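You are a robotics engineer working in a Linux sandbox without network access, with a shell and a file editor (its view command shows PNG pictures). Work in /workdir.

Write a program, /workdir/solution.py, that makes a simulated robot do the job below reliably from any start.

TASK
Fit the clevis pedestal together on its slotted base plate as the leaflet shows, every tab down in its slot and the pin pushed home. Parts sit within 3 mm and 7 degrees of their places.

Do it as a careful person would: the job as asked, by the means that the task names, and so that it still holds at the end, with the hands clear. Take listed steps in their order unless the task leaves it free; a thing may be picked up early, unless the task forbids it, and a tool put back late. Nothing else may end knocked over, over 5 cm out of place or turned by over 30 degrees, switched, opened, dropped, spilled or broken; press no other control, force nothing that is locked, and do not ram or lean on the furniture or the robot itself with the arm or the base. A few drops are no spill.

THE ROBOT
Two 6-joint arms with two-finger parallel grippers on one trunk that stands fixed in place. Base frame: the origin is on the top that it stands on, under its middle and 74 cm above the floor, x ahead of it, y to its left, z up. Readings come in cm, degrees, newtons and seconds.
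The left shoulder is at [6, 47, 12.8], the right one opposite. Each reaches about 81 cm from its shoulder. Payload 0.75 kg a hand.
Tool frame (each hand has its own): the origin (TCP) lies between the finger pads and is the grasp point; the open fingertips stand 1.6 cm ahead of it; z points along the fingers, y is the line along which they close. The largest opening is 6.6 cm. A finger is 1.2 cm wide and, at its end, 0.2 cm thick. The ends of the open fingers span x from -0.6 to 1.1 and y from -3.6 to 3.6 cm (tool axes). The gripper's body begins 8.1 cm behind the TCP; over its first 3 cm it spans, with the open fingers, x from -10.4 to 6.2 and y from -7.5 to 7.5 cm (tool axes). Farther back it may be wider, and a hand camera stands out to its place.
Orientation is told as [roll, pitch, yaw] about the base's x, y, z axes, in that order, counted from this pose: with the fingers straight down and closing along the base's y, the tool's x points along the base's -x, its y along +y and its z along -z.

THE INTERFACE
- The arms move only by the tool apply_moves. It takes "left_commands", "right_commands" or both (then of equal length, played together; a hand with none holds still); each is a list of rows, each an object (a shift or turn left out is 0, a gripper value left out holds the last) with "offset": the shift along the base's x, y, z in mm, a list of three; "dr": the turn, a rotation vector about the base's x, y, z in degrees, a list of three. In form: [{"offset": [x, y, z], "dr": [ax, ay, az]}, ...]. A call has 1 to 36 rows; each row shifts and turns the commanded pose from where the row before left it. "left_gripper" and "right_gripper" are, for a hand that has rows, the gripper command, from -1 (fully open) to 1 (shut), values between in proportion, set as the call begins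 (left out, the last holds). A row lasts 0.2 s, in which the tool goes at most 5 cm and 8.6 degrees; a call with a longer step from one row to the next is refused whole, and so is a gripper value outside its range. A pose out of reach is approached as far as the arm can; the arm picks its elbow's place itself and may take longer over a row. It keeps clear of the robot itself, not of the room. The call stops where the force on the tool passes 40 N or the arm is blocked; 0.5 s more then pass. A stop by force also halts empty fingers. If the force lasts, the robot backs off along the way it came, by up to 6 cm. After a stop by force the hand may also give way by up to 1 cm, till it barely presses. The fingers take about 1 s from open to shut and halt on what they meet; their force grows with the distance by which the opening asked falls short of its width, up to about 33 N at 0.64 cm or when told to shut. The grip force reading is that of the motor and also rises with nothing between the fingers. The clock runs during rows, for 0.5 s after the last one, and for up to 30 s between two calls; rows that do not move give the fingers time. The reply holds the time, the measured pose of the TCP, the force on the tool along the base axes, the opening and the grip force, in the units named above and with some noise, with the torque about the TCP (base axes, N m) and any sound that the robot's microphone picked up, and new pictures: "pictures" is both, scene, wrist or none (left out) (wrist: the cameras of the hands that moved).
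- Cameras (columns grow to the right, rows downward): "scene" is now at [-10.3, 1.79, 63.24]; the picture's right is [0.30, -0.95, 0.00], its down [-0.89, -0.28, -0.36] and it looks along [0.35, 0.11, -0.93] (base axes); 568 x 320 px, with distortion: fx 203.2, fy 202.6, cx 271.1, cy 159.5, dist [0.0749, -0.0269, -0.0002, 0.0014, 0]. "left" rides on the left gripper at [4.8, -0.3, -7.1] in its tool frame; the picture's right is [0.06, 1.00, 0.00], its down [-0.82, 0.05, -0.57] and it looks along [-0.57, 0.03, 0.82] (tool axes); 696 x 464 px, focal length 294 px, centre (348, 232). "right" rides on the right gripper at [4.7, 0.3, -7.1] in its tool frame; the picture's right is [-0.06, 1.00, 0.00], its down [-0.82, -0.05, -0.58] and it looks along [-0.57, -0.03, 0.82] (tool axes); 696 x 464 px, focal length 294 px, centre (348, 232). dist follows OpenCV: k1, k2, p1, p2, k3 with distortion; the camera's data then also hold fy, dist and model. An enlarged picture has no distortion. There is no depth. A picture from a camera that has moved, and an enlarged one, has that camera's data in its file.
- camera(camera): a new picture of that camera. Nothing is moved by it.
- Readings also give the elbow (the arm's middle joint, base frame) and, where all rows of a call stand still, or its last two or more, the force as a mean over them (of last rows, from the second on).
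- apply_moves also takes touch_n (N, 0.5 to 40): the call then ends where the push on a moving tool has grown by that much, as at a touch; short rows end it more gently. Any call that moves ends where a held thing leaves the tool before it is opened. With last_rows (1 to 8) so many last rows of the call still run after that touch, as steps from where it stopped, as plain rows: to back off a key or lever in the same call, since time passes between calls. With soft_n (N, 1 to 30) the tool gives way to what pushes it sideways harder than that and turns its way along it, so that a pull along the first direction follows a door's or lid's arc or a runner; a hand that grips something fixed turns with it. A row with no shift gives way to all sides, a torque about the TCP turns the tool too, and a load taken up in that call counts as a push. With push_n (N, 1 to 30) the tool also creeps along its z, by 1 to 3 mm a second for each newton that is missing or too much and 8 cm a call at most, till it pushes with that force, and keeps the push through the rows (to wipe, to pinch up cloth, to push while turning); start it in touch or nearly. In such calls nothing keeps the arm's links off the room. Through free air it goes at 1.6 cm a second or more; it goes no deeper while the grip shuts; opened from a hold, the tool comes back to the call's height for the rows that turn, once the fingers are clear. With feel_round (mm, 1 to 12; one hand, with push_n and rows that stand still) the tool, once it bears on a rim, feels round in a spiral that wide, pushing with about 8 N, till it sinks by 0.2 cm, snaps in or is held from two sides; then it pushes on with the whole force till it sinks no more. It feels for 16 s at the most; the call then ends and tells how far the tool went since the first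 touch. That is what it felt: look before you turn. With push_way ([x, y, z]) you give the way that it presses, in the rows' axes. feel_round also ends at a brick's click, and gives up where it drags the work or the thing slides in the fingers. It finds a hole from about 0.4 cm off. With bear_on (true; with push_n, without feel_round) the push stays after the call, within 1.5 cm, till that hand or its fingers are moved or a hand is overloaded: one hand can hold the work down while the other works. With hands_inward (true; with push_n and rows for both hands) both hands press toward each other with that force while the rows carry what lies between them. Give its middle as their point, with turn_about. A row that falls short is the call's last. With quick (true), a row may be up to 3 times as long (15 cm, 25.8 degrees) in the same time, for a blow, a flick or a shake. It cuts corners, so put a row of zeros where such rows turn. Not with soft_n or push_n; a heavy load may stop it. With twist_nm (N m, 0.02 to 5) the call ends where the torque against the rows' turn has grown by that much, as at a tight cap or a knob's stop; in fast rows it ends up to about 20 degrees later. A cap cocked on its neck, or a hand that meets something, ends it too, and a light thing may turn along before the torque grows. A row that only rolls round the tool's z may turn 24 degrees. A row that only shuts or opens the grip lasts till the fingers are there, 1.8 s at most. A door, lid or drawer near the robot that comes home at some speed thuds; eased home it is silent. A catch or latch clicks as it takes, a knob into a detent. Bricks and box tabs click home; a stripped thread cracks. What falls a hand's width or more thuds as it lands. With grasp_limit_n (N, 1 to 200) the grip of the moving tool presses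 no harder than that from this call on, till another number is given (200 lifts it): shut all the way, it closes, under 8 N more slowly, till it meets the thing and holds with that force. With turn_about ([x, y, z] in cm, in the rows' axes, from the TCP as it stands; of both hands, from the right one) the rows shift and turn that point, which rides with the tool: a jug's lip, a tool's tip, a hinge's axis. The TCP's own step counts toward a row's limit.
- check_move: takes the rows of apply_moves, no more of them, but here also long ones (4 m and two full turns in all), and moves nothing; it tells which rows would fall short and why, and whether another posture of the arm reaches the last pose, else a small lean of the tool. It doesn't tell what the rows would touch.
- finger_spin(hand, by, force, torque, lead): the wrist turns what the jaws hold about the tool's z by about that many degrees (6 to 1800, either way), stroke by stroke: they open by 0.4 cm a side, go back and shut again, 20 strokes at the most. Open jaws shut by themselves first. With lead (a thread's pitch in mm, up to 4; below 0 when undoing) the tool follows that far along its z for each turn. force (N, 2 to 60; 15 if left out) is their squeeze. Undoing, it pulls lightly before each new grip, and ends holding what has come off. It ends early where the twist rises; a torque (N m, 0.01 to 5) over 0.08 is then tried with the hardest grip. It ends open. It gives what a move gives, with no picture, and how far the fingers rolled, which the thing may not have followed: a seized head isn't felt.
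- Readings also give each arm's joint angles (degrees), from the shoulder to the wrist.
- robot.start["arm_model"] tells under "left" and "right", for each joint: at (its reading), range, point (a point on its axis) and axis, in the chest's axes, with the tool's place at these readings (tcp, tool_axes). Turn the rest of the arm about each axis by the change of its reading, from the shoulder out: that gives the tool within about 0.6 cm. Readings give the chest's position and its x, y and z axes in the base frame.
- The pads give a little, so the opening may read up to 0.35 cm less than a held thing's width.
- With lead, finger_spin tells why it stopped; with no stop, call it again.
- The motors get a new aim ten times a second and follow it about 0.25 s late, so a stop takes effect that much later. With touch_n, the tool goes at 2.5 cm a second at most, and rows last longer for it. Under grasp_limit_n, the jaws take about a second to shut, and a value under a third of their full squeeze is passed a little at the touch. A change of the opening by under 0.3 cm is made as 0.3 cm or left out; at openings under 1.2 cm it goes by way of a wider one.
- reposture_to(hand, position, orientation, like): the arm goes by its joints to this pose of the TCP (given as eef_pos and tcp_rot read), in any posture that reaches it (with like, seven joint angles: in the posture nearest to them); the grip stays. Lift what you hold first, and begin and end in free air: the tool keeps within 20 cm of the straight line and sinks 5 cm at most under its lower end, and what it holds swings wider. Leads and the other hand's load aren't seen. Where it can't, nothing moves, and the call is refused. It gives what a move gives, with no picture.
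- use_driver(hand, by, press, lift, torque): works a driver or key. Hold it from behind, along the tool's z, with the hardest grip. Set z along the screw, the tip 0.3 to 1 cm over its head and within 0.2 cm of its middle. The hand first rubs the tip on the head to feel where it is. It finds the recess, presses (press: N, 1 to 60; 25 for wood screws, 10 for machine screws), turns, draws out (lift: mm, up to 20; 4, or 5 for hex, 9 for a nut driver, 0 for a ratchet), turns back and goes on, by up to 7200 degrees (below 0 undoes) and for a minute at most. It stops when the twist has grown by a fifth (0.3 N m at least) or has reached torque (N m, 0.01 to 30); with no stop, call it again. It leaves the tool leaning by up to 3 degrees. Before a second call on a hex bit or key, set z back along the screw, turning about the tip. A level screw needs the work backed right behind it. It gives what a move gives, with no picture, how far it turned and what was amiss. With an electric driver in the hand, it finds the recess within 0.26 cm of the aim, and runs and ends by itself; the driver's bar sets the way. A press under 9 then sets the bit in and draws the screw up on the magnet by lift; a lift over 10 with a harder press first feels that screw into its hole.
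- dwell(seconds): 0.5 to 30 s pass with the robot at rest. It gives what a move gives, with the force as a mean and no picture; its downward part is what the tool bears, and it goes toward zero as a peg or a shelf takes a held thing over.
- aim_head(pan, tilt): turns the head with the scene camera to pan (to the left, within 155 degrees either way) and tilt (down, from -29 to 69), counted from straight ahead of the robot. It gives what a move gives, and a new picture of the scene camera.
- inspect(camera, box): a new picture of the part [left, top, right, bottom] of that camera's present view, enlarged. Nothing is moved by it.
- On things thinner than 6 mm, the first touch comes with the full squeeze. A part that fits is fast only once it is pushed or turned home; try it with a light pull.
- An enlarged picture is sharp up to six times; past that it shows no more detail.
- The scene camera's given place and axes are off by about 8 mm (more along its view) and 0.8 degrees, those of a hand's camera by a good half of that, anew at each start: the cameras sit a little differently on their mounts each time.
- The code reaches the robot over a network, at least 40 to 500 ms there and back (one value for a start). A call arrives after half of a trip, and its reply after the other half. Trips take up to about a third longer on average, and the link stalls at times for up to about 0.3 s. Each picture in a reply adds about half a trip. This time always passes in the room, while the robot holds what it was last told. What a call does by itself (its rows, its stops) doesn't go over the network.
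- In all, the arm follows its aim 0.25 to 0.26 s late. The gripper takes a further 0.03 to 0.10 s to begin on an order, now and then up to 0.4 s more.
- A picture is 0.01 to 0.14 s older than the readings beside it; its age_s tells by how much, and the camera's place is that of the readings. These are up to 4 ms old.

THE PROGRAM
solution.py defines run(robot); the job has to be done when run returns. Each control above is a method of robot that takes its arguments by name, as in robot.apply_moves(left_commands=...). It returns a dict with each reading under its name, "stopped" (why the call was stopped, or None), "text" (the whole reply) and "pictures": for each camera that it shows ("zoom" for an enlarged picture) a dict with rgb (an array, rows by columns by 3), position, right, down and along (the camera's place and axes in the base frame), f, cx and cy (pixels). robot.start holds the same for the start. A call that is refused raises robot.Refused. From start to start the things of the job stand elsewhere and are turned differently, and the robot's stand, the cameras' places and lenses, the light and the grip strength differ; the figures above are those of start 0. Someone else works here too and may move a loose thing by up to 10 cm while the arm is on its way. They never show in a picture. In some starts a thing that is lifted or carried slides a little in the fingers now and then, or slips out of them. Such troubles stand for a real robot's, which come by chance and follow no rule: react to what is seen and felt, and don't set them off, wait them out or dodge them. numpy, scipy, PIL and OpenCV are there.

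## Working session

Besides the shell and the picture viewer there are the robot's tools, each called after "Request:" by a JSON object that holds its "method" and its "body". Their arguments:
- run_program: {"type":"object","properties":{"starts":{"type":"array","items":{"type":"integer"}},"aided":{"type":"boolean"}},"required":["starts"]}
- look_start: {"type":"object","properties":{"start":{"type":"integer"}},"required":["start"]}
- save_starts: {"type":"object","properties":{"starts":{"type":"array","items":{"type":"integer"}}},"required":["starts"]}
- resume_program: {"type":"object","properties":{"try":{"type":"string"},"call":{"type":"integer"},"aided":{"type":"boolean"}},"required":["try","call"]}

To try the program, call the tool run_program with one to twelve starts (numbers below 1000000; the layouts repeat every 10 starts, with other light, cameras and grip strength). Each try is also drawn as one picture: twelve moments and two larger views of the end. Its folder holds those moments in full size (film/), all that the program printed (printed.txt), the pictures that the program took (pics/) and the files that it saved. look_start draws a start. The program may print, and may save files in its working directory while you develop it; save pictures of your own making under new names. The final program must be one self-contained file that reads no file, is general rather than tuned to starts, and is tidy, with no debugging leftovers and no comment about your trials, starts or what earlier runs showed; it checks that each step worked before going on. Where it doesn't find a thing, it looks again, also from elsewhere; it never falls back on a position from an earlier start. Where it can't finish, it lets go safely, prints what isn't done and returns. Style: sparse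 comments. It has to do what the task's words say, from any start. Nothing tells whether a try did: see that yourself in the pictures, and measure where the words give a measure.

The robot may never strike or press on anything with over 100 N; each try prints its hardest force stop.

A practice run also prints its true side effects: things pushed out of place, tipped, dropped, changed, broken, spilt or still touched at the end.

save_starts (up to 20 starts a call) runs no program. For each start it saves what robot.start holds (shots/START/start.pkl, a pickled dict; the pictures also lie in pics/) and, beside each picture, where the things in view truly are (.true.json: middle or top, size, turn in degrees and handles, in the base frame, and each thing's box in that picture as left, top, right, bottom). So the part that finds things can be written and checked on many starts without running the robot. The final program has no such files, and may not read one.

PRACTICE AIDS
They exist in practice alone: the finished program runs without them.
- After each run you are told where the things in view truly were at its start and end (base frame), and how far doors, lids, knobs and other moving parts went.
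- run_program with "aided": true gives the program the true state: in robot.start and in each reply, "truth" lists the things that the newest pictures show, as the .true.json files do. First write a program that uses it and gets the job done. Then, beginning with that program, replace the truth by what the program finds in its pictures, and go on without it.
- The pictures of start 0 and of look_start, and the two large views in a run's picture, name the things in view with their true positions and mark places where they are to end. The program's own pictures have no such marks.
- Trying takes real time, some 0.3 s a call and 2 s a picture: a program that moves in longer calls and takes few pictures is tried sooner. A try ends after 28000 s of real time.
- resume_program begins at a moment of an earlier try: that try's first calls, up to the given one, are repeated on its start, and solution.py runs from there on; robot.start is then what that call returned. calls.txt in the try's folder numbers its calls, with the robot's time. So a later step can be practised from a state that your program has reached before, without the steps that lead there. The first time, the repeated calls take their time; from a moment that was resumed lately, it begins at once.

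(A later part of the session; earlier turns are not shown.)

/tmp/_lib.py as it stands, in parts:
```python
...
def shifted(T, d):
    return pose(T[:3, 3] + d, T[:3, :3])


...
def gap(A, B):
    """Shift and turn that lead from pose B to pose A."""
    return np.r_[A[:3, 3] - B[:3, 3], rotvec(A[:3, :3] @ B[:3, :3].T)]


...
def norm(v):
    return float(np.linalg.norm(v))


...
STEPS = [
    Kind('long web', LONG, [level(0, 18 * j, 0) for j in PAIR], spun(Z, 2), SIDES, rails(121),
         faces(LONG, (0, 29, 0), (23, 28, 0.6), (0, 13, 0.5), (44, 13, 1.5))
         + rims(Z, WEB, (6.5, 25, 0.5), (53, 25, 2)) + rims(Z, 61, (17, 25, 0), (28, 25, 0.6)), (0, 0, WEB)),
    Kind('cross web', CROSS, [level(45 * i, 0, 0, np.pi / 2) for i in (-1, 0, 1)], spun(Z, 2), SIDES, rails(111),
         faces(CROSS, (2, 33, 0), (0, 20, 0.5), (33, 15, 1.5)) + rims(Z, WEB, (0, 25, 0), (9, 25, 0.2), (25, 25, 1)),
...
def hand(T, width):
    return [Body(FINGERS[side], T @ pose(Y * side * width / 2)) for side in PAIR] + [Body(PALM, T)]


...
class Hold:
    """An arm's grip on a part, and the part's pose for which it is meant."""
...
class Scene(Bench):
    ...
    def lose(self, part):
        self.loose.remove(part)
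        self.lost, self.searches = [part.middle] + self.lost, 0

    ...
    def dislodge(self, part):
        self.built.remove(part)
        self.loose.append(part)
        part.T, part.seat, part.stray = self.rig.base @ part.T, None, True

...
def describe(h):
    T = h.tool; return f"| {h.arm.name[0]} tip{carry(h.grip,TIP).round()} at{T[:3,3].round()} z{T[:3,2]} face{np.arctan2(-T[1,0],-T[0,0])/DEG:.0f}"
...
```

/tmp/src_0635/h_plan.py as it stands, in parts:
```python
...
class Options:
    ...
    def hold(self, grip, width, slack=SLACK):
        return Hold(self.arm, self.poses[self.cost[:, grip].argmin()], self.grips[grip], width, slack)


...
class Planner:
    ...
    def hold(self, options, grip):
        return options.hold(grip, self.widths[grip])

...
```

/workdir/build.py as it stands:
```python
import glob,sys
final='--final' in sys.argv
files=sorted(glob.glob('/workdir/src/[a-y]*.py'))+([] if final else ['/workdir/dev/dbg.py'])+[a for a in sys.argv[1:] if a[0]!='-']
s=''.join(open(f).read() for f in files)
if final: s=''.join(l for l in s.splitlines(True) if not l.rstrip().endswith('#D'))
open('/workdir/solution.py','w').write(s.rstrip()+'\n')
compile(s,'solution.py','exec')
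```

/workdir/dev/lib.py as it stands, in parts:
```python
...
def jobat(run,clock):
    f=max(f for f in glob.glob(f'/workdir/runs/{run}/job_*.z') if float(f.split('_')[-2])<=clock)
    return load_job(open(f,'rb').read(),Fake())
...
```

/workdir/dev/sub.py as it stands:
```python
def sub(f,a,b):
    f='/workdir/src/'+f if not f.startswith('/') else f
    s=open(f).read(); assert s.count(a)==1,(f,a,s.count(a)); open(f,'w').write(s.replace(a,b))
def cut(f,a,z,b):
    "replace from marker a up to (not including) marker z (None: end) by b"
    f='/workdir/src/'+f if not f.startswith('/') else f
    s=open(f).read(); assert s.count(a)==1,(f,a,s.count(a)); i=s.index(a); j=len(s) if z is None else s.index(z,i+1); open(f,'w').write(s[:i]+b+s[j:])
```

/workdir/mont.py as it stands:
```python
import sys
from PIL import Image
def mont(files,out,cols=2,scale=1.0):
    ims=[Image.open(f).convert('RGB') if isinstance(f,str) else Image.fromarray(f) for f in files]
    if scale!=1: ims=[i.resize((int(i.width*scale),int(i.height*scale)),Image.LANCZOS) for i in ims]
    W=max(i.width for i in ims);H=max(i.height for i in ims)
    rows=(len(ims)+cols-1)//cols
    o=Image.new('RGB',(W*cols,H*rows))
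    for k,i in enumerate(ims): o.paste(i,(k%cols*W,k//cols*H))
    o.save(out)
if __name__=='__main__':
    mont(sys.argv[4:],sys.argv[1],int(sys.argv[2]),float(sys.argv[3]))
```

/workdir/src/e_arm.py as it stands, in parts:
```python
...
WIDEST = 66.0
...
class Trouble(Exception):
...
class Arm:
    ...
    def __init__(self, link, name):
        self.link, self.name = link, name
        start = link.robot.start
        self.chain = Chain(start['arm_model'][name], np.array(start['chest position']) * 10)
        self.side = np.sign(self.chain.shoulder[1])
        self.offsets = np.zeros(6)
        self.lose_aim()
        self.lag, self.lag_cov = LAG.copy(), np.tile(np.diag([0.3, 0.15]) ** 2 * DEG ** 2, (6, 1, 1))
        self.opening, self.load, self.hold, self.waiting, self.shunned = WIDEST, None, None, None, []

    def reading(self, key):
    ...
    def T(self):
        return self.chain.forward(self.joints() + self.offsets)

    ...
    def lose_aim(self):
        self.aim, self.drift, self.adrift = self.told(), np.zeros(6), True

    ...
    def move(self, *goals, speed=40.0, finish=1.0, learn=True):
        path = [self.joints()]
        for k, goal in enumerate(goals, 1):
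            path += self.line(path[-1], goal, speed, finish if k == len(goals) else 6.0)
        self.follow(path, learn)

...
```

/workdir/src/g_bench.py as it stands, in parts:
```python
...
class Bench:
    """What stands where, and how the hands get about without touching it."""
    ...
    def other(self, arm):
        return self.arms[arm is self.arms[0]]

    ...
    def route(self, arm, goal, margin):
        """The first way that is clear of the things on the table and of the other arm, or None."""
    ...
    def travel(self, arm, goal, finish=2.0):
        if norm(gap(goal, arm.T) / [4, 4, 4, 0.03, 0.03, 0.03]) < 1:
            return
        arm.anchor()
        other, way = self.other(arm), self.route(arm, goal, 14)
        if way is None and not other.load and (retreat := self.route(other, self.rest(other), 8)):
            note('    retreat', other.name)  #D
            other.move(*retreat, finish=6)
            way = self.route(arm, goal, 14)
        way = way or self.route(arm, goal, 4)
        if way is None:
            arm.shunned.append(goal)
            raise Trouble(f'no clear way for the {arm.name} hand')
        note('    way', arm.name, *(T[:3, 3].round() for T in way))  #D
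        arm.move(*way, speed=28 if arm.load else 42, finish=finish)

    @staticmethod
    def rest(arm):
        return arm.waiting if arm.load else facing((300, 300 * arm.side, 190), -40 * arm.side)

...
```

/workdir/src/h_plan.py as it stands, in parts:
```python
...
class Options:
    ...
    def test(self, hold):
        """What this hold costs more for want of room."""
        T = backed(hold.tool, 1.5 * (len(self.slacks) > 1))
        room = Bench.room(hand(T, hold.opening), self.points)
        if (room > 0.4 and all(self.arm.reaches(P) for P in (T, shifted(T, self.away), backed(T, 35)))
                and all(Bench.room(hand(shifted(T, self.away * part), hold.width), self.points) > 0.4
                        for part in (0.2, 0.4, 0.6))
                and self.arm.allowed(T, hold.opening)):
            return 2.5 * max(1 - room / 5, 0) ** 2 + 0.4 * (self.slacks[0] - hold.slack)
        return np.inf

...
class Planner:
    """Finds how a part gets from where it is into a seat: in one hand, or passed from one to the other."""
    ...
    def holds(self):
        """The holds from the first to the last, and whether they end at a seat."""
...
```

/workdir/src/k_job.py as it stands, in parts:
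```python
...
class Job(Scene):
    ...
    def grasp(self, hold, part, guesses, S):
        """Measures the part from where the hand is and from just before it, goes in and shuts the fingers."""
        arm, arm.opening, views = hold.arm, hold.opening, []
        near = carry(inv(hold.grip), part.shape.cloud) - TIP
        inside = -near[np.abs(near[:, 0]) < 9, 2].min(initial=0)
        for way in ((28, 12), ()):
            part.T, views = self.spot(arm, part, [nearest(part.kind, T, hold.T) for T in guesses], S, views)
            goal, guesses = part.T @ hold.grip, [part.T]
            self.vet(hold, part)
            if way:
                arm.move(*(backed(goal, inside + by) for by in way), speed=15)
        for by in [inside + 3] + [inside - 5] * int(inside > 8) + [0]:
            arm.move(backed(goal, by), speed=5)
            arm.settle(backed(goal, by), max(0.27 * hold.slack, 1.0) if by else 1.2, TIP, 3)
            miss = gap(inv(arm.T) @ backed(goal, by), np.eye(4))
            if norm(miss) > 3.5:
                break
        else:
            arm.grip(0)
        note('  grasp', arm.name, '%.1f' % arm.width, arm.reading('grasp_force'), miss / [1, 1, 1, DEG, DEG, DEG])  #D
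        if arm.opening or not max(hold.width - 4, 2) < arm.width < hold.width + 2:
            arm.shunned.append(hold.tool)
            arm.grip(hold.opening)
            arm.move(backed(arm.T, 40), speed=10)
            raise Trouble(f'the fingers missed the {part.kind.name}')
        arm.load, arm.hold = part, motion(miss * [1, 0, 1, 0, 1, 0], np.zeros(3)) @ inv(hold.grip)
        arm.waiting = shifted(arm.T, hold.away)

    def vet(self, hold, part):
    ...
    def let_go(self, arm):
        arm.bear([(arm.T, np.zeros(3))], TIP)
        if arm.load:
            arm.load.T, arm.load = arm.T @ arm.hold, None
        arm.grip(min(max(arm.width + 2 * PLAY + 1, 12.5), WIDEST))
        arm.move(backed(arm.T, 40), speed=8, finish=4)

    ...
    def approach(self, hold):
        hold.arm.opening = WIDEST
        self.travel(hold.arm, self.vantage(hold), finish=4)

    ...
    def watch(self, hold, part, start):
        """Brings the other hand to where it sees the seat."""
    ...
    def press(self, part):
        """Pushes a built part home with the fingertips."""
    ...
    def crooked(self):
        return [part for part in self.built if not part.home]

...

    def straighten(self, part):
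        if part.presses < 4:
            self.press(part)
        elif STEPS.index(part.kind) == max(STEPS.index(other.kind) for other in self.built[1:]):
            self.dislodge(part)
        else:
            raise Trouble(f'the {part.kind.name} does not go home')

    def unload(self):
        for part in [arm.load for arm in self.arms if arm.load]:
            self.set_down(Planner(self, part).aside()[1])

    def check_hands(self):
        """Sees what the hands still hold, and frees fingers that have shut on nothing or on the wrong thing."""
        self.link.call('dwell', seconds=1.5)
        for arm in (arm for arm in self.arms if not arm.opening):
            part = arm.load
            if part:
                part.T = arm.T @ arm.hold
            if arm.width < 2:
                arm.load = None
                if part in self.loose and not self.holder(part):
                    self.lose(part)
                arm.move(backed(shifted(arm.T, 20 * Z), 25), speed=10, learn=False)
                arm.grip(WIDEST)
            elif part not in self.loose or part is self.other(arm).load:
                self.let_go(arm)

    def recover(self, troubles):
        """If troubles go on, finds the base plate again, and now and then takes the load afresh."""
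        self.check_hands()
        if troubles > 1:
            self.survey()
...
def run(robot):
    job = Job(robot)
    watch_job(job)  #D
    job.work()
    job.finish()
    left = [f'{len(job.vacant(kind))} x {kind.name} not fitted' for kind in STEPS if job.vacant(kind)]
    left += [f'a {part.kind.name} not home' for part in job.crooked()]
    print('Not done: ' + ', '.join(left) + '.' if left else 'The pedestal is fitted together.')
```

```bash
cd /workdir && python - <<'EOF'
exec(open('/workdir/dev/sub.py').read())
sub('h_plan.py','''        room = Bench.room(hand(T, hold.opening), self.points)
''','''        closing = [finger for width in np.arange(hold.width, hold.opening - 2, 5.5) for finger in hand(T, width)[:2]]
        room = Bench.room(hand(T, hold.opening) + closing, self.points)
''')
sub('e_arm.py','''        self.opening, self.load, self.hold, self.waiting, self.shunned = WIDEST, None, None, None, []
''','''        self.opening, self.load, self.hold, self.waiting = WIDEST, None, None, None
        self.shunned, self.stops = [], 0
''')
sub('e_arm.py','''                self.lose_aim()
                raise Trouble(stopped or''','''                self.lose_aim()
                self.stops += 1
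                raise Trouble(stopped or''')
sub('g_bench.py','''        other, way = self.other(arm), self.route(arm, goal, 14)
''','''        other, margin = self.other(arm), 30 if arm.stops else 14
        way = self.route(arm, goal, margin)
''')
sub('g_bench.py','''            way = self.route(arm, goal, 14)
        way = way or''','''            way = self.route(arm, goal, margin)
        way = way or''')
sub('g_bench.py','''        arm.move(*way, speed=28 if arm.load else 42, finish=finish)
''','''        arm.move(*way, speed=12 if arm.stops else 28 if arm.load else 42, finish=finish)
        arm.stops = 0
''')
sub('k_job.py','''            elif part not in self.loose or part is self.other(arm).load:
                self.let_go(arm)
''','''            elif part not in self.loose or part is self.other(arm).load:
                self.let_go(arm)
            elif arm.stops > 2 or arm.stops and arm.T[2, 3] < arm.waiting[2, 3] - 25 < arm.T[2, 3] + 20:
                arm.shunned.append(arm.T)
                self.let_go(arm)
                self.lose(part)
''')
EOF
grep -n "def distance" -A6 src/b_shape.py; python - <<'EOF'
exec(open('/workdir/dev/lib.py').read())
import cProfile,pstats
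job=jobat('029_start12',250)
part=[p for p in job.loose if p.stray][0]
pr=cProfile.Profile(); pr.enable()
pl=Planner(job,part); holds,seated=pl.holds()
pr.disable()
for h in holds: print(describe(h),h.width,h.slack)
print(len(pl.points), len(pl.grips))
pstats.Stats(pr).sort_stats('cumtime').print_stats(14)
EOF
```

```text
136:    def distance(self, points):
137-        return (points @ self.normals.T + self.offsets).max(1)
138-
139-    def hides(self, eye, points):
140-        rate = (points - eye) @ self.normals.T
141-        rate[np.abs(rate) < 1e-9] = 1e-9
142-        t = -(self.normals @ eye + self.offsets) / rate
| r tip[ 0.  2. 25.] at[ 145. -218.   36.] z[-0.01 -0.01 -1.  ] face1 50.0 8.0
| r tip[ 0.  2. 25.] at[272.  -6.  68.] z[ 0.    0.71 -0.71] face5 50.0 8.0
| l tip[33.  0. 15.] at[306.  10.  65.] z[-0.   -0.71 -0.71] face0 5.0 8.0
| l tip[33.  0. 15.] at[183.  -4.  37.] z[-0.13  0.01 -0.99] face-3 5.0 3.5
39563 2112
         2022449 function calls in 26.247 seconds

   Ordered by: cumulative time
   List reduced from 224 to 14 due to restriction <14>

   ncalls  tottime  percall  cumtime  percall filename:lineno(function)
        1    0.000    0.000   26.186   26.186 /tmp/_lib.py:1753(holds)
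        1    0.043    0.043   26.163   26.163 /tmp/_lib.py:1732(passed)
        3    0.050    0.017   25.909    8.636 /tmp/_lib.py:1678(shortlist)
     1665    0.057    0.000   25.217    0.015 /tmp/_lib.py:1564(confirmed)
     1721    0.082    0.000   25.062    0.015 /tmp/_lib.py:1552(test)
     2379    2.017    0.001   22.161    0.009 /tmp/_lib.py:1380(room)
     3077    0.020    0.000   19.025    0.006 /tmp/_lib.py:305(clearance)
    13097    0.060    0.000   19.018    0.001 {built-in method builtins.min}
    35610    0.105    0.000   18.958    0.001 /tmp/_lib.py:307(<genexpr>)
    32533    5.159    0.000   16.895    0.001 /tmp/_lib.py:222(distance)
   103045   13.492    0.000   13.492    0.000 {method 'reduce' of 'numpy.ufunc' objects}
    39335    0.061    0.000   11.797    0.000 {method 'max' of 'numpy.ndarray' objects}
      439    0.003    0.000    6.575    0.015 {built-in method builtins.all}
```

```bash
cd /workdir && python - <<'EOF'
exec(open('/workdir/dev/sub.py').read())
sub('b_shape.py','return (points @ self.normals.T + self.offsets).max(1)','return (self.normals @ points.T + self.offsets[:, None]).max(0)')
sub('e_arm.py','self.hold, self.waiting = WIDEST','self.hold, self.taken = WIDEST')
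sub('g_bench.py','return arm.waiting if arm.load else','return shifted(arm.taken.tool, arm.taken.away) if arm.load else')
sub('k_job.py','''        arm.waiting = shifted(arm.T, hold.away)
''','''        arm.taken, arm.stops = Hold(arm, part.T, hold.grip, hold.width, away=hold.away), 0
''')
sub('k_job.py','elif arm.stops > 2 or arm.stops and arm.T[2, 3] < arm.waiting[2, 3] - 25 < arm.T[2, 3] + 20:','elif arm.stops > (2 if norm(gap(arm.T, arm.taken.tool)) > 16 else 0):')
EOF
grep -n waiting src/*.py; python - <<'EOF'
exec(open('/workdir/dev/lib.py').read())
import cProfile,pstats
job=jobat('029_start12',250)
part=[p for p in job.loose if p.stray][0]
pr=cProfile.Profile(); pr.enable()
pl=Planner(job,part); holds,seated=pl.holds()
job=jobat('029_start12',61)
for a in job.arms: a.stops=0
part=job.loose[0]; print(part.kind.name)
(first,last),_=Planner(job,part).holds()
job.travel=lambda *a,**k: job.route(a[0],a[1],14)
job.approach(first); job.watch(last,part,first.tool)
pr.disable()
pstats.Stats(pr).sort_stats('tottime').print_stats(10)
EOF
```

```text
top plate
         2424065 function calls (2424055 primitive calls) in 15.142 seconds

   Ordered by: internal time
   List reduced from 359 to 10 due to restriction <10>

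   ncalls  tottime  percall  cumtime  percall filename:lineno(function)
    36223    3.069    0.000    3.981    0.000 /tmp/_lib.py:222(distance)
   119572    2.964    0.000    2.964    0.000 {method 'reduce' of 'numpy.ufunc' objects}
     2757    2.307    0.001   10.265    0.004 /tmp/_lib.py:1380(room)
    47568    1.697    0.000    1.714    0.000 /tmp/_lib.py:45(carry)
     6032    0.545    0.000    1.102    0.000 /tmp/_lib.py:754(frames)
    36605    0.395    0.000    0.395    0.000 {Rodrigues}
     6014    0.300    0.000    0.961    0.000 /tmp/_lib.py:25(rotvec)
      824    0.224    0.000    2.886    0.004 /tmp/_lib.py:770(inverse)
```

```bash
cd /workdir && python - <<'EOF'
exec(open('/workdir/dev/sub.py').read())
cut('k_job.py','    def straighten(self, part):','    def unload(self):','''    def straighten(self, part):
        """Presses the part, or has it taken out again if that does not help and nothing stands on it."""
        latest = max((other.kind for other in self.built[1:]), key=STEPS.index)
        if part.presses > 3 and part.tries < 4 and part.kind is latest and not part.kind.short:
            self.dislodge(part)
        else:
            self.press(part)

''')
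sub('k_job.py','return [part for part in self.built if not part.home]','return [part for part in self.built if not part.home and part.presses < 7]')
sub('k_job.py',"for part in job.crooked()]","for part in job.built if not part.home]")
EOF
cat > /tmp/cfg.py <<'EOF'
SEED, CAP = 0, 2100
PLAIN = []
CHANCE = {'long web': 0.1, 'end gusset': 0.5, 'threaded boss': 0.3, 'top plate': 0.6, 'clevis lug': 0.5, 'clevis pin': 0.7}
EOF
python build.py dev/x_slip.py /tmp/cfg.py
```

```text
(no output)
```

Request:
{"method": "run_program", "body": {"starts": [40,41,42,43,44,45,46,47], "aided": true}}

```text
start 40: the program ran to its end; ended at 1486 s after 876 calls; force stops 0; side effects: none; picture: runs/030_start40/film.png
truly, at the start (base frame, cm): slotted base plate middle [18.2, -0.8, 0.3], turned 61.0 degrees; long web middle [14.0, -18.0, 3.7], turned -180.0 degrees; end gusset middle [6.0, 17.7, 3.1], turned 180.0 degrees; clevis lug middle [6.0, 26.8, 3.2], turned -180.0 degrees; long web middle [14.0, -22.5, 3.7], turned -180.0 degrees; end gusset middle [6.0, 22.2, 3.1], turned 180.0 degrees; clevis lug middle [6.0, 31.3, 3.2], turned -180.0 degrees; cross web middle [14.0, -27.0, 3.4], turned -180.0 degrees; cross web middle [14.0, -31.5, 3.4], turned -180.0 degrees; cross web middle [14.0, -36.0, 3.4], turned -180.0 degrees; threaded boss middle [31.6, 7.6, 1.0], turned 75.0 degrees; threaded boss middle [24.7, 23.0, 1.0], turned 62.0 degrees; threaded boss middle [31.2, 27.1, 1.0], turned 91.0 degrees; threaded boss middle [21.1, 41.0, 1.0], turned 56.0 degrees; top plate middle [15.0, 21.5, 2.1], turned 90.0 degrees; clevis pin middle [15.0, 34.0, 2.2], turned 90.0 degrees
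truly, at the end (base frame, cm): slotted base plate middle [18.2, -0.8, 0.3], turned 61.0 degrees; long web middle [19.7, -1.6, 3.1], turned -119.0 degrees; end gusset middle [21.5, 5.2, 2.5], turned 61.0 degrees; clevis lug middle [18.8, 0.4, 8.2], turned -29.0 degrees; long web middle [16.6, 0.1, 3.1], turned -119.0 degrees; end gusset middle [14.8, -6.7, 2.5], turned -119.0 degrees; clevis lug middle [17.6, -1.9, 8.2], turned -29.0 degrees; cross web middle [16.0, -4.7, 2.8], turned -29.0 degrees; cross web middle [18.2, -0.7, 2.8], turned -29.0 degrees; cross web middle [20.4, 3.2, 2.8], turned -29.0 degrees; threaded boss middle [17.7, 8.4, 1.1], turned 57.0 degrees; threaded boss middle [26.1, 3.8, 1.1], turned 123.0 degrees; threaded boss middle [10.2, -5.3, 1.1], turned -27.0 degrees; threaded boss middle [18.6, -9.9, 1.1], turned 8.0 degrees; top plate middle [18.2, -0.7, 5.9], turned 61.0 degrees; clevis pin middle [18.4, -0.3, 8.7], turned 61.0 degrees
Setback: stopped in row 5 (right hand): the held thing left the tool; the comma
Setback: stopped in row 5 (left hand): the held thing left the tool; the comman
Setback: the threaded boss is not where it was
Setback: the left hand has lost its load
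The pedestal is fitted together.

start 41: the program ran to its end; ended at 1672 s after 1133 calls; force stops 0; side effects: none; picture: runs/030_start41/film.png
truly, at the start (base frame, cm): slotted base plate middle [13.9, -2.4, 0.3], turned 82.0 degrees; long web middle [14.0, -18.0, 3.7], turned -180.0 degrees; end gusset middle [6.0, 17.7, 3.1], turned 180.0 degrees; clevis lug middle [6.0, 26.8, 3.2], turned -180.0 degrees; long web middle [14.0, -22.5, 3.7], turned -180.0 degrees; end gusset middle [6.0, 22.2, 3.1], turned 180.0 degrees; clevis lug middle [6.0, 31.3, 3.2], turned -180.0 degrees; cross web middle [14.0, -27.0, 3.4], turned -180.0 degrees; cross web middle [14.0, -31.5, 3.4], turned -180.0 degrees; cross web middle [14.0, -36.0, 3.4], turned -180.0 degrees; threaded boss middle [31.3, 18.1, 1.0], turned 98.0 degrees; threaded boss middle [22.6, 19.0, 1.0], turned 89.0 degrees; threaded boss middle [26.2, 26.4, 1.0], turned 114.0 degrees; threaded boss middle [20.1, 39.8, 1.0], turned 91.0 degrees; top plate middle [15.0, 21.5, 2.1], turned 90.0 degrees; clevis pin middle [15.0, 34.0, 2.2], turned 90.0 degrees
truly, at the end (base frame, cm): slotted base plate middle [14.0, -2.6, 0.3], turned 81.0 degrees; long web middle [12.3, -2.3, 3.1], turned -99.0 degrees; end gusset middle [13.0, -9.3, 2.5], turned -98.0 degrees; clevis lug middle [14.2, -1.2, 8.2], turned -9.0 degrees; long web middle [15.8, -2.8, 3.1], turned -99.0 degrees; end gusset middle [15.1, 4.2, 2.5], turned 81.0 degrees; clevis lug middle [13.8, -3.8, 8.2], turned -9.0 degrees; cross web middle [13.4, -7.0, 2.8], turned 171.0 degrees; cross web middle [14.1, -2.6, 2.8], turned 171.0 degrees; cross web middle [14.8, 1.9, 2.8], turned 171.0 degrees; threaded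 boss middle [10.5, 5.9, 1.1], turned 58.0 degrees; threaded boss middle [20.0, 4.4, 1.1], turned 18.0 degrees; threaded boss middle [17.6, -11.0, 1.1], turned 114.0 degrees; threaded boss middle [8.1, -9.5, 1.1], turned -34.0 degrees; top plate middle [14.0, -2.5, 5.9], turned 81.0 degrees; clevis pin middle [14.1, -2.0, 8.7], turned 81.0 degrees
Setback: the left hand has lost its load
Setback: no clear way for the right hand
Setback: no clear way for the right hand
Setback: no clear way for the right hand
Setback: the left hand has lost its load
Setback: the left hand has lost its load
Setback: the left hand has lost its load
The pedestal is fitted together.

start 42: the program ran to its end; ended at 2107 s after 1032 calls; force stops 0; side effects: none; picture: runs/030_start42/film.png
truly, at the start (base frame, cm): slotted base plate middle [14.3, -4.5, 0.3], turned 88.0 degrees; long web middle [14.0, -18.0, 3.7], turned -180.0 degrees; end gusset middle [6.0, 17.7, 3.1], turned -180.0 degrees; clevis lug middle [6.0, 26.8, 3.2], turned -180.0 degrees; long web middle [14.0, -22.5, 3.7], turned -180.0 degrees; end gusset middle [6.0, 22.2, 3.1], turned -180.0 degrees; clevis lug middle [6.0, 31.3, 3.2], turned -180.0 degrees; cross web middle [14.0, -27.0, 3.4], turned -180.0 degrees; cross web middle [14.0, -31.5, 3.4], turned -180.0 degrees; cross web middle [14.0, -36.0, 3.4], turned -180.0 degrees; threaded boss middle [19.2, 8.7, 1.0], turned 89.0 degrees; threaded boss middle [26.5, 10.7, 1.0], turned 106.0 degrees; threaded boss middle [31.9, 19.2, 1.0], turned 102.0 degrees; threaded boss middle [25.5, 25.7, 1.0], turned 127.0 degrees; top plate middle [13.2, 22.1, 2.1], turned 89.0 degrees; clevis pin middle [14.9, 34.0, 2.2], turned 90.0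 degrees
truly, at the end (base frame, cm): slotted base plate middle [14.3, -4.5, 0.3], turned 88.0 degrees; long web middle [12.5, -4.5, 3.1], turned -92.0 degrees; end gusset middle [14.5, 2.3, 2.5], turned 88.0 degrees; clevis lug middle [6.0, 26.8, 3.2], turned -180.0 degrees; long web middle [16.1, -4.6, 3.1], turned -92.0 degrees; end gusset middle [14.0, -11.3, 2.5], turned -92.0 degrees; clevis lug middle [6.0, 31.3, 3.2], turned -180.0 degrees; cross web middle [14.1, -9.0, 2.8], turned 178.0 degrees; cross web middle [14.3, -4.5, 2.8], turned 178.0 degrees; cross web middle [14.4, 0.0, 2.8], turned 178.0 degrees; threaded boss middle [19.4, 3.1, 1.1], turned 30.0 degrees; threaded boss middle [9.1, -12.1, 1.1], turned 137.0 degrees; threaded boss middle [9.7, 3.5, 1.1], turned 116.0 degrees; threaded boss middle [18.8, -12.5, 1.1], turned 118.0 degrees; top plate middle [11.8, 21.1, 1.8], turned 90.0 degrees; clevis pin middle [14.9, 34.0, 2.2], turned 90.0 degrees
Setback: the end gusset has slid too far in the fingers
Setback: no clear way for the left hand
Setback: no clear way for the left hand
Setback: the left hand has lost its load
Setback: the left hand has lost its load
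Setback: no grip suits the top plate
Setback: no grip suits the top plate
Setback: no grip suits the top plate
Setback: no grip suits the top plate
Setback: no grip suits the top plate
Setback: no grip suits the top plate
Setback: no grip suits the top plate
Setback: no grip suits the top plate
Setback: no grip suits the top plate
Setback: no grip suits the top plate
Setback: no grip suits the top plate
Setback: no grip suits the top plate
Setback: no grip suits the top plate
Setback: no grip suits the top plate
Setback: no grip suits the top plate
Setback: no grip suits the top plate
Setback: no grip suits the top plate
Setback: no grip suits the top plate
Setback: no grip suits the top plate
Setback: no grip suits the top plate
Setback: no grip suits the top plate
Setback: no grip suits the top plate
cap

start 43: the program ran to its end; ended at 1768 s after 916 calls; force stops 0; side effects: none; picture: runs/030_start43/film.png
truly, at the start (base frame, cm): slotted base plate middle [14.4, 0.1, 0.3], turned 82.0 degrees; long web middle [14.0, -18.0, 3.7], turned -180.0 degrees; end gusset middle [6.0, 17.7, 3.1], turned 180.0 degrees; clevis lug middle [6.0, 26.8, 3.2], turned -180.0 degrees; long web middle [14.0, -22.5, 3.7], turned -180.0 degrees; end gusset middle [6.0, 22.2, 3.1], turned 180.0 degrees; clevis lug middle [6.0, 31.3, 3.2], turned -180.0 degrees; cross web middle [14.0, -27.0, 3.4], turned -180.0 degrees; cross web middle [14.0, -31.5, 3.4], turned -180.0 degrees; cross web middle [14.0, -36.0, 3.4], turned -180.0 degrees; threaded boss middle [24.8, 14.4, 1.0], turned 91.0 degrees; threaded boss middle [28.2, 21.5, 1.0], turned 101.0 degrees; threaded boss middle [28.6, 26.0, 1.0], turned 109.0 degrees; threaded boss middle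 [31.3, 31.8, 1.0], turned 77.0 degrees; top plate middle [14.6, 21.9, 2.1], turned 92.0 degrees; clevis pin middle [15.0, 34.0, 2.2], turned 90.0 degrees
truly, at the end (base frame, cm): slotted base plate middle [14.4, 0.0, 0.3], turned 82.0 degrees; long web middle [12.7, 0.3, 3.1], turned -98.0 degrees; end gusset middle [15.4, 6.8, 2.5], turned 82.0 degrees; clevis lug middle [14.6, 1.4, 8.2], turned -8.0 degrees; long web middle [16.2, -0.2, 3.1], turned -98.0 degrees; end gusset middle [13.5, -6.7, 2.5], turned -98.0 degrees; clevis lug middle [14.2, -1.2, 8.2], turned 172.0 degrees; cross web middle [13.8, -4.4, 2.8], turned 172.0 degrees; cross web middle [14.5, 0.0, 2.8], turned 172.0 degrees; cross web middle [15.1, 4.5, 2.8], turned 172.0 degrees; threaded boss middle [10.8, 8.4, 1.1], turned 80.0 degrees; threaded boss middle [20.3, 7.1, 1.1], turned 19.0 degrees; threaded boss middle [18.2, -8.4, 1.1], turned 72.0 degrees; threaded boss middle [8.6, -7.1, 1.1], turned -49.0 degrees; top plate middle [14.4, 0.1, 5.9], turned 82.0 degrees; clevis pin middle [14.5, 0.6, 8.7], turned 82.0 degrees
Setback: the left hand has lost its load
Setback: the left hand has lost its load
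Setback: the left hand has lost its load
Setback: the left hand has lost its load
Setback: the left hand has lost its load
Setback: the left hand has lost its load
The pedestal is fitted together.

start 44: the program ran to its end; ended at 1922 s after 1129 calls; force stops 0; side effects: none; picture: runs/030_start44/film.png
truly, at the start (base frame, cm): slotted base plate middle [18.1, -0.6, 0.3], turned 84.0 degrees; long web middle [14.0, -18.0, 3.7], turned -180.0 degrees; end gusset middle [6.0, 17.7, 3.1], turned -180.0 degrees; clevis lug middle [6.0, 26.8, 3.2], turned -180.0 degrees; long web middle [14.0, -22.5, 3.7], turned -180.0 degrees; end gusset middle [6.0, 22.2, 3.1], turned -180.0 degrees; clevis lug middle [6.0, 31.3, 3.2], turned -180.0 degrees; cross web middle [14.0, -27.0, 3.4], turned -180.0 degrees; cross web middle [14.0, -31.5, 3.4], turned -180.0 degrees; cross web middle [14.0, -36.0, 3.4], turned -180.0 degrees; threaded boss middle [29.7, 12.1, 1.0], turned 87.0 degrees; threaded boss middle [30.7, 22.3, 1.0], turned 58.0 degrees; threaded boss middle [24.1, 21.7, 1.0], turned 127.0 degrees; threaded boss middle [25.2, 29.2, 1.0], turned 76.0 degrees; top plate middle [15.0, 21.5, 2.1], turned 90.0 degrees; clevis pin middle [14.9, 34.0, 2.2], turned 90.0 degrees
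truly, at the end (base frame, cm): slotted base plate middle [18.1, -0.6, 0.3], turned 84.0 degrees; long web middle [16.3, -0.4, 3.1], turned -97.0 degrees; end gusset middle [17.4, -7.4, 2.5], turned -96.0 degrees; clevis lug middle [18.2, 0.7, 8.2], turned -7.0 degrees; long web middle [19.9, -0.8, 3.1], turned -97.0 degrees; end gusset middle [18.8, 6.1, 2.5], turned 83.0 degrees; clevis lug middle [17.9, -1.9, 8.2], turned 173.0 degrees; cross web middle [17.6, -5.1, 2.8], turned 174.0 degrees; cross web middle [18.1, -0.6, 2.8], turned 174.0 degrees; cross web middle [18.6, 3.8, 2.8], turned 174.0 degrees; threaded boss middle [14.2, 7.7, 1.1], turned 86.0 degrees; threaded boss middle [12.4, -7.8, 1.1], turned -7.0 degrees; threaded boss middle [23.8, 6.5, 1.1], turned 55.0 degrees; threaded boss middle [22.0, -9.0, 1.1], turned 30.0 degrees; top plate middle [18.1, -0.6, 5.9], turned 83.0 degrees; clevis pin middle [18.1, -0.1, 8.7], turned 83.0 degrees
Setback: the right hand has lost its load
Setback: the left hand has lost its load
Setback: the left hand has lost its load
Setback: no clear way for the right hand
Setback: no clear way for the right hand
Setback: no clear way for the right hand
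Setback: the left hand has lost its load
Setback: the left hand has lost its load
Setback: the left hand has lost its load
Setback: no clear way for the right hand
Setback: no clear way for the right hand
Setback: the left hand has lost its load
The pedestal is fitted together.

start 45: the program ran to its end; ended at 973 s after 692 calls; force stops 0; side effects: none; picture: runs/030_start45/film.png
truly, at the start (base frame, cm): slotted base plate middle [15.5, 1.6, 0.3], turned 82.0 degrees; long web middle [14.0, -18.0, 3.7], turned -180.0 degrees; end gusset middle [6.0, 17.7, 3.1], turned 180.0 degrees; clevis lug middle [6.0, 26.8, 3.2], turned -180.0 degrees; long web middle [14.0, -22.5, 3.7], turned -180.0 degrees; end gusset middle [6.0, 22.2, 3.1], turned 180.0 degrees; clevis lug middle [6.0, 31.3, 3.2], turned -180.0 degrees; cross web middle [14.0, -27.0, 3.4], turned -180.0 degrees; cross web middle [14.0, -31.5, 3.4], turned -180.0 degrees; cross web middle [14.0, -36.0, 3.4], turned -180.0 degrees; threaded boss middle [27.3, 9.1, 1.0], turned 116.0 degrees; threaded boss middle [23.1, 24.0, 1.0], turned 65.0 degrees; threaded boss middle [29.7, 22.9, 1.0], turned 54.0 degrees; threaded boss middle [22.9, 30.9, 1.0], turned 98.0 degrees; top plate middle [13.2, 22.0, 2.1], turned 90.0 degrees; clevis pin middle [15.0, 34.0, 2.2], turned 90.0 degrees
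truly, at the end (base frame, cm): slotted base plate middle [15.5, 1.6, 0.3], turned 82.0 degrees; long web middle [13.7, 1.9, 3.1], turned -98.0 degrees; end gusset middle [14.5, -5.1, 2.5], turned -98.0 degrees; clevis lug middle [6.0, 26.8, 3.2], turned -180.0 degrees; long web middle [17.2, 1.4, 3.1], turned -98.0 degrees; end gusset middle [2.7, 19.5, 1.3], turned -42.0 degrees; clevis lug middle [6.0, 31.3, 3.2], turned -180.0 degrees; cross web middle [14.9, -2.8, 2.8], turned 172.0 degrees; cross web middle [15.5, 1.6, 2.8], turned 172.0 degrees; cross web middle [16.1, 6.1, 2.8], turned -8.0 degrees; threaded boss middle [27.3, 9.1, 1.0], turned 116.0 degrees; threaded boss middle [23.1, 24.0, 1.0], turned 65.0 degrees; threaded boss middle [29.7, 22.9, 1.0], turned 54.0 degrees; threaded boss middle [22.9, 30.9, 1.0], turned 98.0 degrees; top plate middle [13.2, 22.0, 2.1], turned 90.0 degrees; clevis pin middle [15.0, 34.0, 2.2], turned 90.0 degrees
Setback: the left hand has lost its load
Setback: the left hand has lost its load
Setback: no grip suits the end gusset
Setback: no grip suits the end gusset
Setback: no grip suits the end gusset
Setback: no grip suits the end gusset
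Setback: no grip suits the end gusset
Setback: no grip suits the end gusset
Setback: no grip suits the end gusset
Setback: no grip suits the end gusset
Setback: no grip suits the end gusset
Setback: no grip suits the end gusset
Setback: no grip suits the end gusset
Setback: no grip suits the end gusset
Setback: no grip suits the end gusset
Setback: no grip suits the end gusset
Setback: no grip suits the end gusset
Setback: no grip suits the end gusset
Setback: no grip suits the end gusset
Setback: no grip suits the end gusset
Setback: no grip suits the end gusset
Setback: no grip suits the end gusset
Setback: no grip suits the end gusset
Setback: no grip suits the end gusset
Setback: no grip suits the end gusset
Not done: 1 x end gusset not fitted, 4 x threaded boss not fitted, 1 x top plate not fitted, 2 x clevis lug not fitted, 1 x clevis pin not fitted.

start 46: the program ran to its end; ended at 1994 s after 1504 calls; force stops 0; side effects: ped pin is still touched; picture: runs/030_start46/film.png
truly, at the start (base frame, cm): slotted base plate middle [16.2, -2.0, 0.3], turned 96.0 degrees; long web middle [19.0, -18.0, 3.7], turned -180.0 degrees; end gusset middle [11.0, 17.7, 3.1], turned -180.0 degrees; clevis lug middle [11.0, 26.8, 3.2], turned -180.0 degrees; long web middle [19.0, -22.5, 3.7], turned -180.0 degrees; end gusset middle [11.0, 22.2, 3.1], turned -180.0 degrees; clevis lug middle [11.0, 31.3, 3.2], turned -180.0 degrees; cross web middle [19.0, -27.0, 3.4], turned -180.0 degrees; cross web middle [19.0, -31.5, 3.4], turned -180.0 degrees; cross web middle [19.0, -36.0, 3.4], turned -180.0 degrees; threaded boss middle [29.0, 12.3, 1.0], turned 107.0 degrees; threaded boss middle [29.8, 18.7, 1.0], turned 68.0 degrees; threaded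 boss middle [28.1, 27.0, 1.0], turned 76.0 degrees; threaded boss middle [25.1, 41.1, 1.0], turned 122.0 degrees; top plate middle [20.0, 21.5, 2.1], turned 90.0 degrees; clevis pin middle [19.9, 34.0, 2.2], turned 90.0 degrees
truly, at the end (base frame, cm): slotted base plate middle [16.2, -2.0, 0.3], turned 96.0 degrees; long web middle [14.4, -2.2, 3.1], turned -83.0 degrees; end gusset middle [17.0, -8.8, 2.5], turned -84.0 degrees; clevis lug middle [15.8, 1.7, 6.5], turned -173.0 degrees; long web middle [18.0, -1.8, 3.1], turned -83.0 degrees; end gusset middle [15.5, 4.7, 2.5], turned 97.0 degrees; clevis lug middle [16.4, -3.3, 8.2], turned -173.0 degrees; cross web middle [16.8, -6.5, 2.8], turned -174.0 degrees; cross web middle [16.2, -2.0, 2.8], turned -173.0 degrees; cross web middle [15.7, 2.4, 2.8], turned -173.0 degrees; threaded boss middle [20.1, 6.3, 1.1], turned 43.0 degrees; threaded boss middle [10.6, 5.2, 1.1], turned 90.0 degrees; threaded boss middle [12.3, -10.3, 1.1], turned -15.0 degrees; threaded boss middle [21.9, -9.3, 1.1], turned 105.0 degrees; top plate middle [16.2, -2.0, 5.9], turned 97.0 degrees; clevis pin middle [29.0, 10.7, 8.9], turned -179.0 degrees
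Setback: the left hand has lost its load
Setback: the left hand has lost its load
Setback: no clear way for the left hand
Setback: the left hand has lost its load
Setback: the left hand has lost its load
Setback: the clevis pin does not go in
Setback: the clevis lug did not stay in its seat
Setback: no grip suits the clevis pin
Setback: no grip suits the clevis pin
Setback: no grip suits the clevis pin
Setback: no grip suits the clevis pin
Setback: no grip suits the clevis pin
Setback: no grip suits the clevis pin
Setback: no grip suits the clevis pin
Setback: no grip suits the clevis pin
Setback: no grip suits the clevis pin
Setback: no grip suits the clevis pin
Setback: no grip suits the clevis pin
Setback: no grip suits the clevis pin
Setback: no grip suits the clevis pin
Setback: no grip suits the clevis pin
Setback: no grip suits the clevis pin
Setback: no grip suits the clevis pin
Setback: no grip suits the clevis pin
Setback: no grip suits the clevis pin
Setback: no grip suits the clevis pin
Setback: no grip suits the clevis pin
Setback: no grip suits the clevis pin
Not done: 1 x clevis lug not fitted, 1 x clevis pin not fitted.

start 47: the program ran to its end; ended at 888 s after 611 calls; force stops 0; side effects: none; picture: runs/030_start47/film.png
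truly, at the start (base frame, cm): slotted base plate middle [16.5, -0.9, 0.3], turned 75.0 degrees; long web middle [14.0, -18.0, 3.7], turned -180.0 degrees; end gusset middle [6.0, 17.7, 3.1], turned 180.0 degrees; clevis lug middle [6.0, 26.8, 3.2], turned -180.0 degrees; long web middle [14.0, -22.5, 3.7], turned -180.0 degrees; end gusset middle [6.0, 22.2, 3.1], turned 180.0 degrees; clevis lug middle [6.0, 31.3, 3.2], turned -180.0 degrees; cross web middle [14.0, -27.0, 3.4], turned -180.0 degrees; cross web middle [14.0, -31.5, 3.4], turned -180.0 degrees; cross web middle [14.0, -36.0, 3.4], turned -180.0 degrees; threaded boss middle [30.4, 12.4, 1.0], turned 82.0 degrees; threaded boss middle [31.4, 17.4, 1.0], turned 102.0 degrees; threaded boss middle [31.3, 23.4, 1.0], turned 67.0 degrees; threaded boss middle [23.5, 26.4, 1.0], turned 73.0 degrees; top plate middle [14.8, 21.9, 2.1], turned 90.0 degrees; clevis pin middle [15.0, 34.0, 2.2], turned 90.0 degrees
truly, at the end (base frame, cm): slotted base plate middle [16.5, -0.9, 0.3], turned 75.0 degrees; long web middle [18.3, -1.4, 3.1], turned -105.0 degrees; end gusset middle [18.3, 5.6, 2.5], turned 74.0 degrees; clevis lug middle [6.0, 26.8, 3.2], turned -180.0 degrees; long web middle [14.8, -0.4, 3.1], turned -105.0 degrees; end gusset middle [9.6, 23.9, 1.3], turned -141.0 degrees; clevis lug middle [6.0, 31.3, 3.2], turned -180.0 degrees; cross web middle [15.3, -5.2, 2.8], turned -15.0 degrees; cross web middle [16.6, -0.9, 2.8], turned -15.0 degrees; cross web middle [17.7, 3.4, 2.8], turned -15.0 degrees; threaded boss middle [30.4, 12.4, 1.0], turned 82.0 degrees; threaded boss middle [31.4, 17.4, 1.0], turned 102.0 degrees; threaded boss middle [31.3, 23.4, 1.0], turned 67.0 degrees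; threaded boss middle [23.5, 26.4, 1.0], turned 73.0 degrees; top plate middle [14.8, 21.9, 2.1], turned 90.0 degrees; clevis pin middle [15.0, 34.0, 2.2], turned 90.0 degrees
Setback: the left hand has lost its load
Setback: no grip suits the end gusset
Setback: no grip suits the end gusset
Setback: no grip suits the end gusset
Setback: no grip suits the end gusset
Setback: no grip suits the end gusset
Setback: no grip suits the end gusset
Setback: no grip suits the end gusset
Setback: no grip suits the end gusset
Setback: no grip suits the end gusset
Setback: no grip suits the end gusset
Setback: no grip suits the end gusset
Setback: no grip suits the end gusset
Setback: no grip suits the end gusset
Setback: no grip suits the end gusset
Setback: no grip suits the end gusset
Setback: no grip suits the end gusset
Setback: no grip suits the end gusset
Setback: no grip suits the end gusset
Setback: no grip suits the end gusset
Setback: no grip suits the end gusset
Setback: no grip suits the end gusset
Setback: no grip suits the end gusset
Setback: no grip suits the end gusset
Not done: 1 x end gusset not fitted, 4 x threaded boss not fitted, 1 x top plate not fitted, 2 x clevis lug not fitted, 1 x clevis pin not fitted.
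```

```bash
cd /workdir && for s in 42 45 47; do ls runs/030_start$s/*hunt.jpg | tail -1; done; python mont.py /tmp/a.png 1 0.75 $(for s in 42 45 47; do ls runs/030_start$s/*hunt.jpg | tail -1; done); for s in 42 45 47; do grep -E "hunt|DROP" runs/030_start$s/log.txt | tail -2| cut -c1-200; done
```

```text
runs/030_start42/d1270_hunt.jpg
runs/030_start45/d0621_hunt.jpg
runs/030_start47/d0476_hunt.jpg
1206 DROP top plate [138.37 154.41  91.74]
1270   hunt top plate 690 0.53 [0.8  0.63 0.22 0.78 0.24] [120.6  207.5   18.45] [-0.01  0.32  0.95] 43
570 DROP end gusset [ 97.4  168.88  86.48]
621   hunt end gusset 230 0.72 [0.6  0.76 0.81 0.69] [ 23.82 197.07  14.87] [-0.09  0.89 -0.45] 44
422 DROP end gusset [152.2  234.9   87.41]
476   hunt end gusset 248 0.75 [0.57 0.69 0.85 0.81 0.77] [ 96.51 240.26  15.56] [-0.39  0.87 -0.31] 57
```

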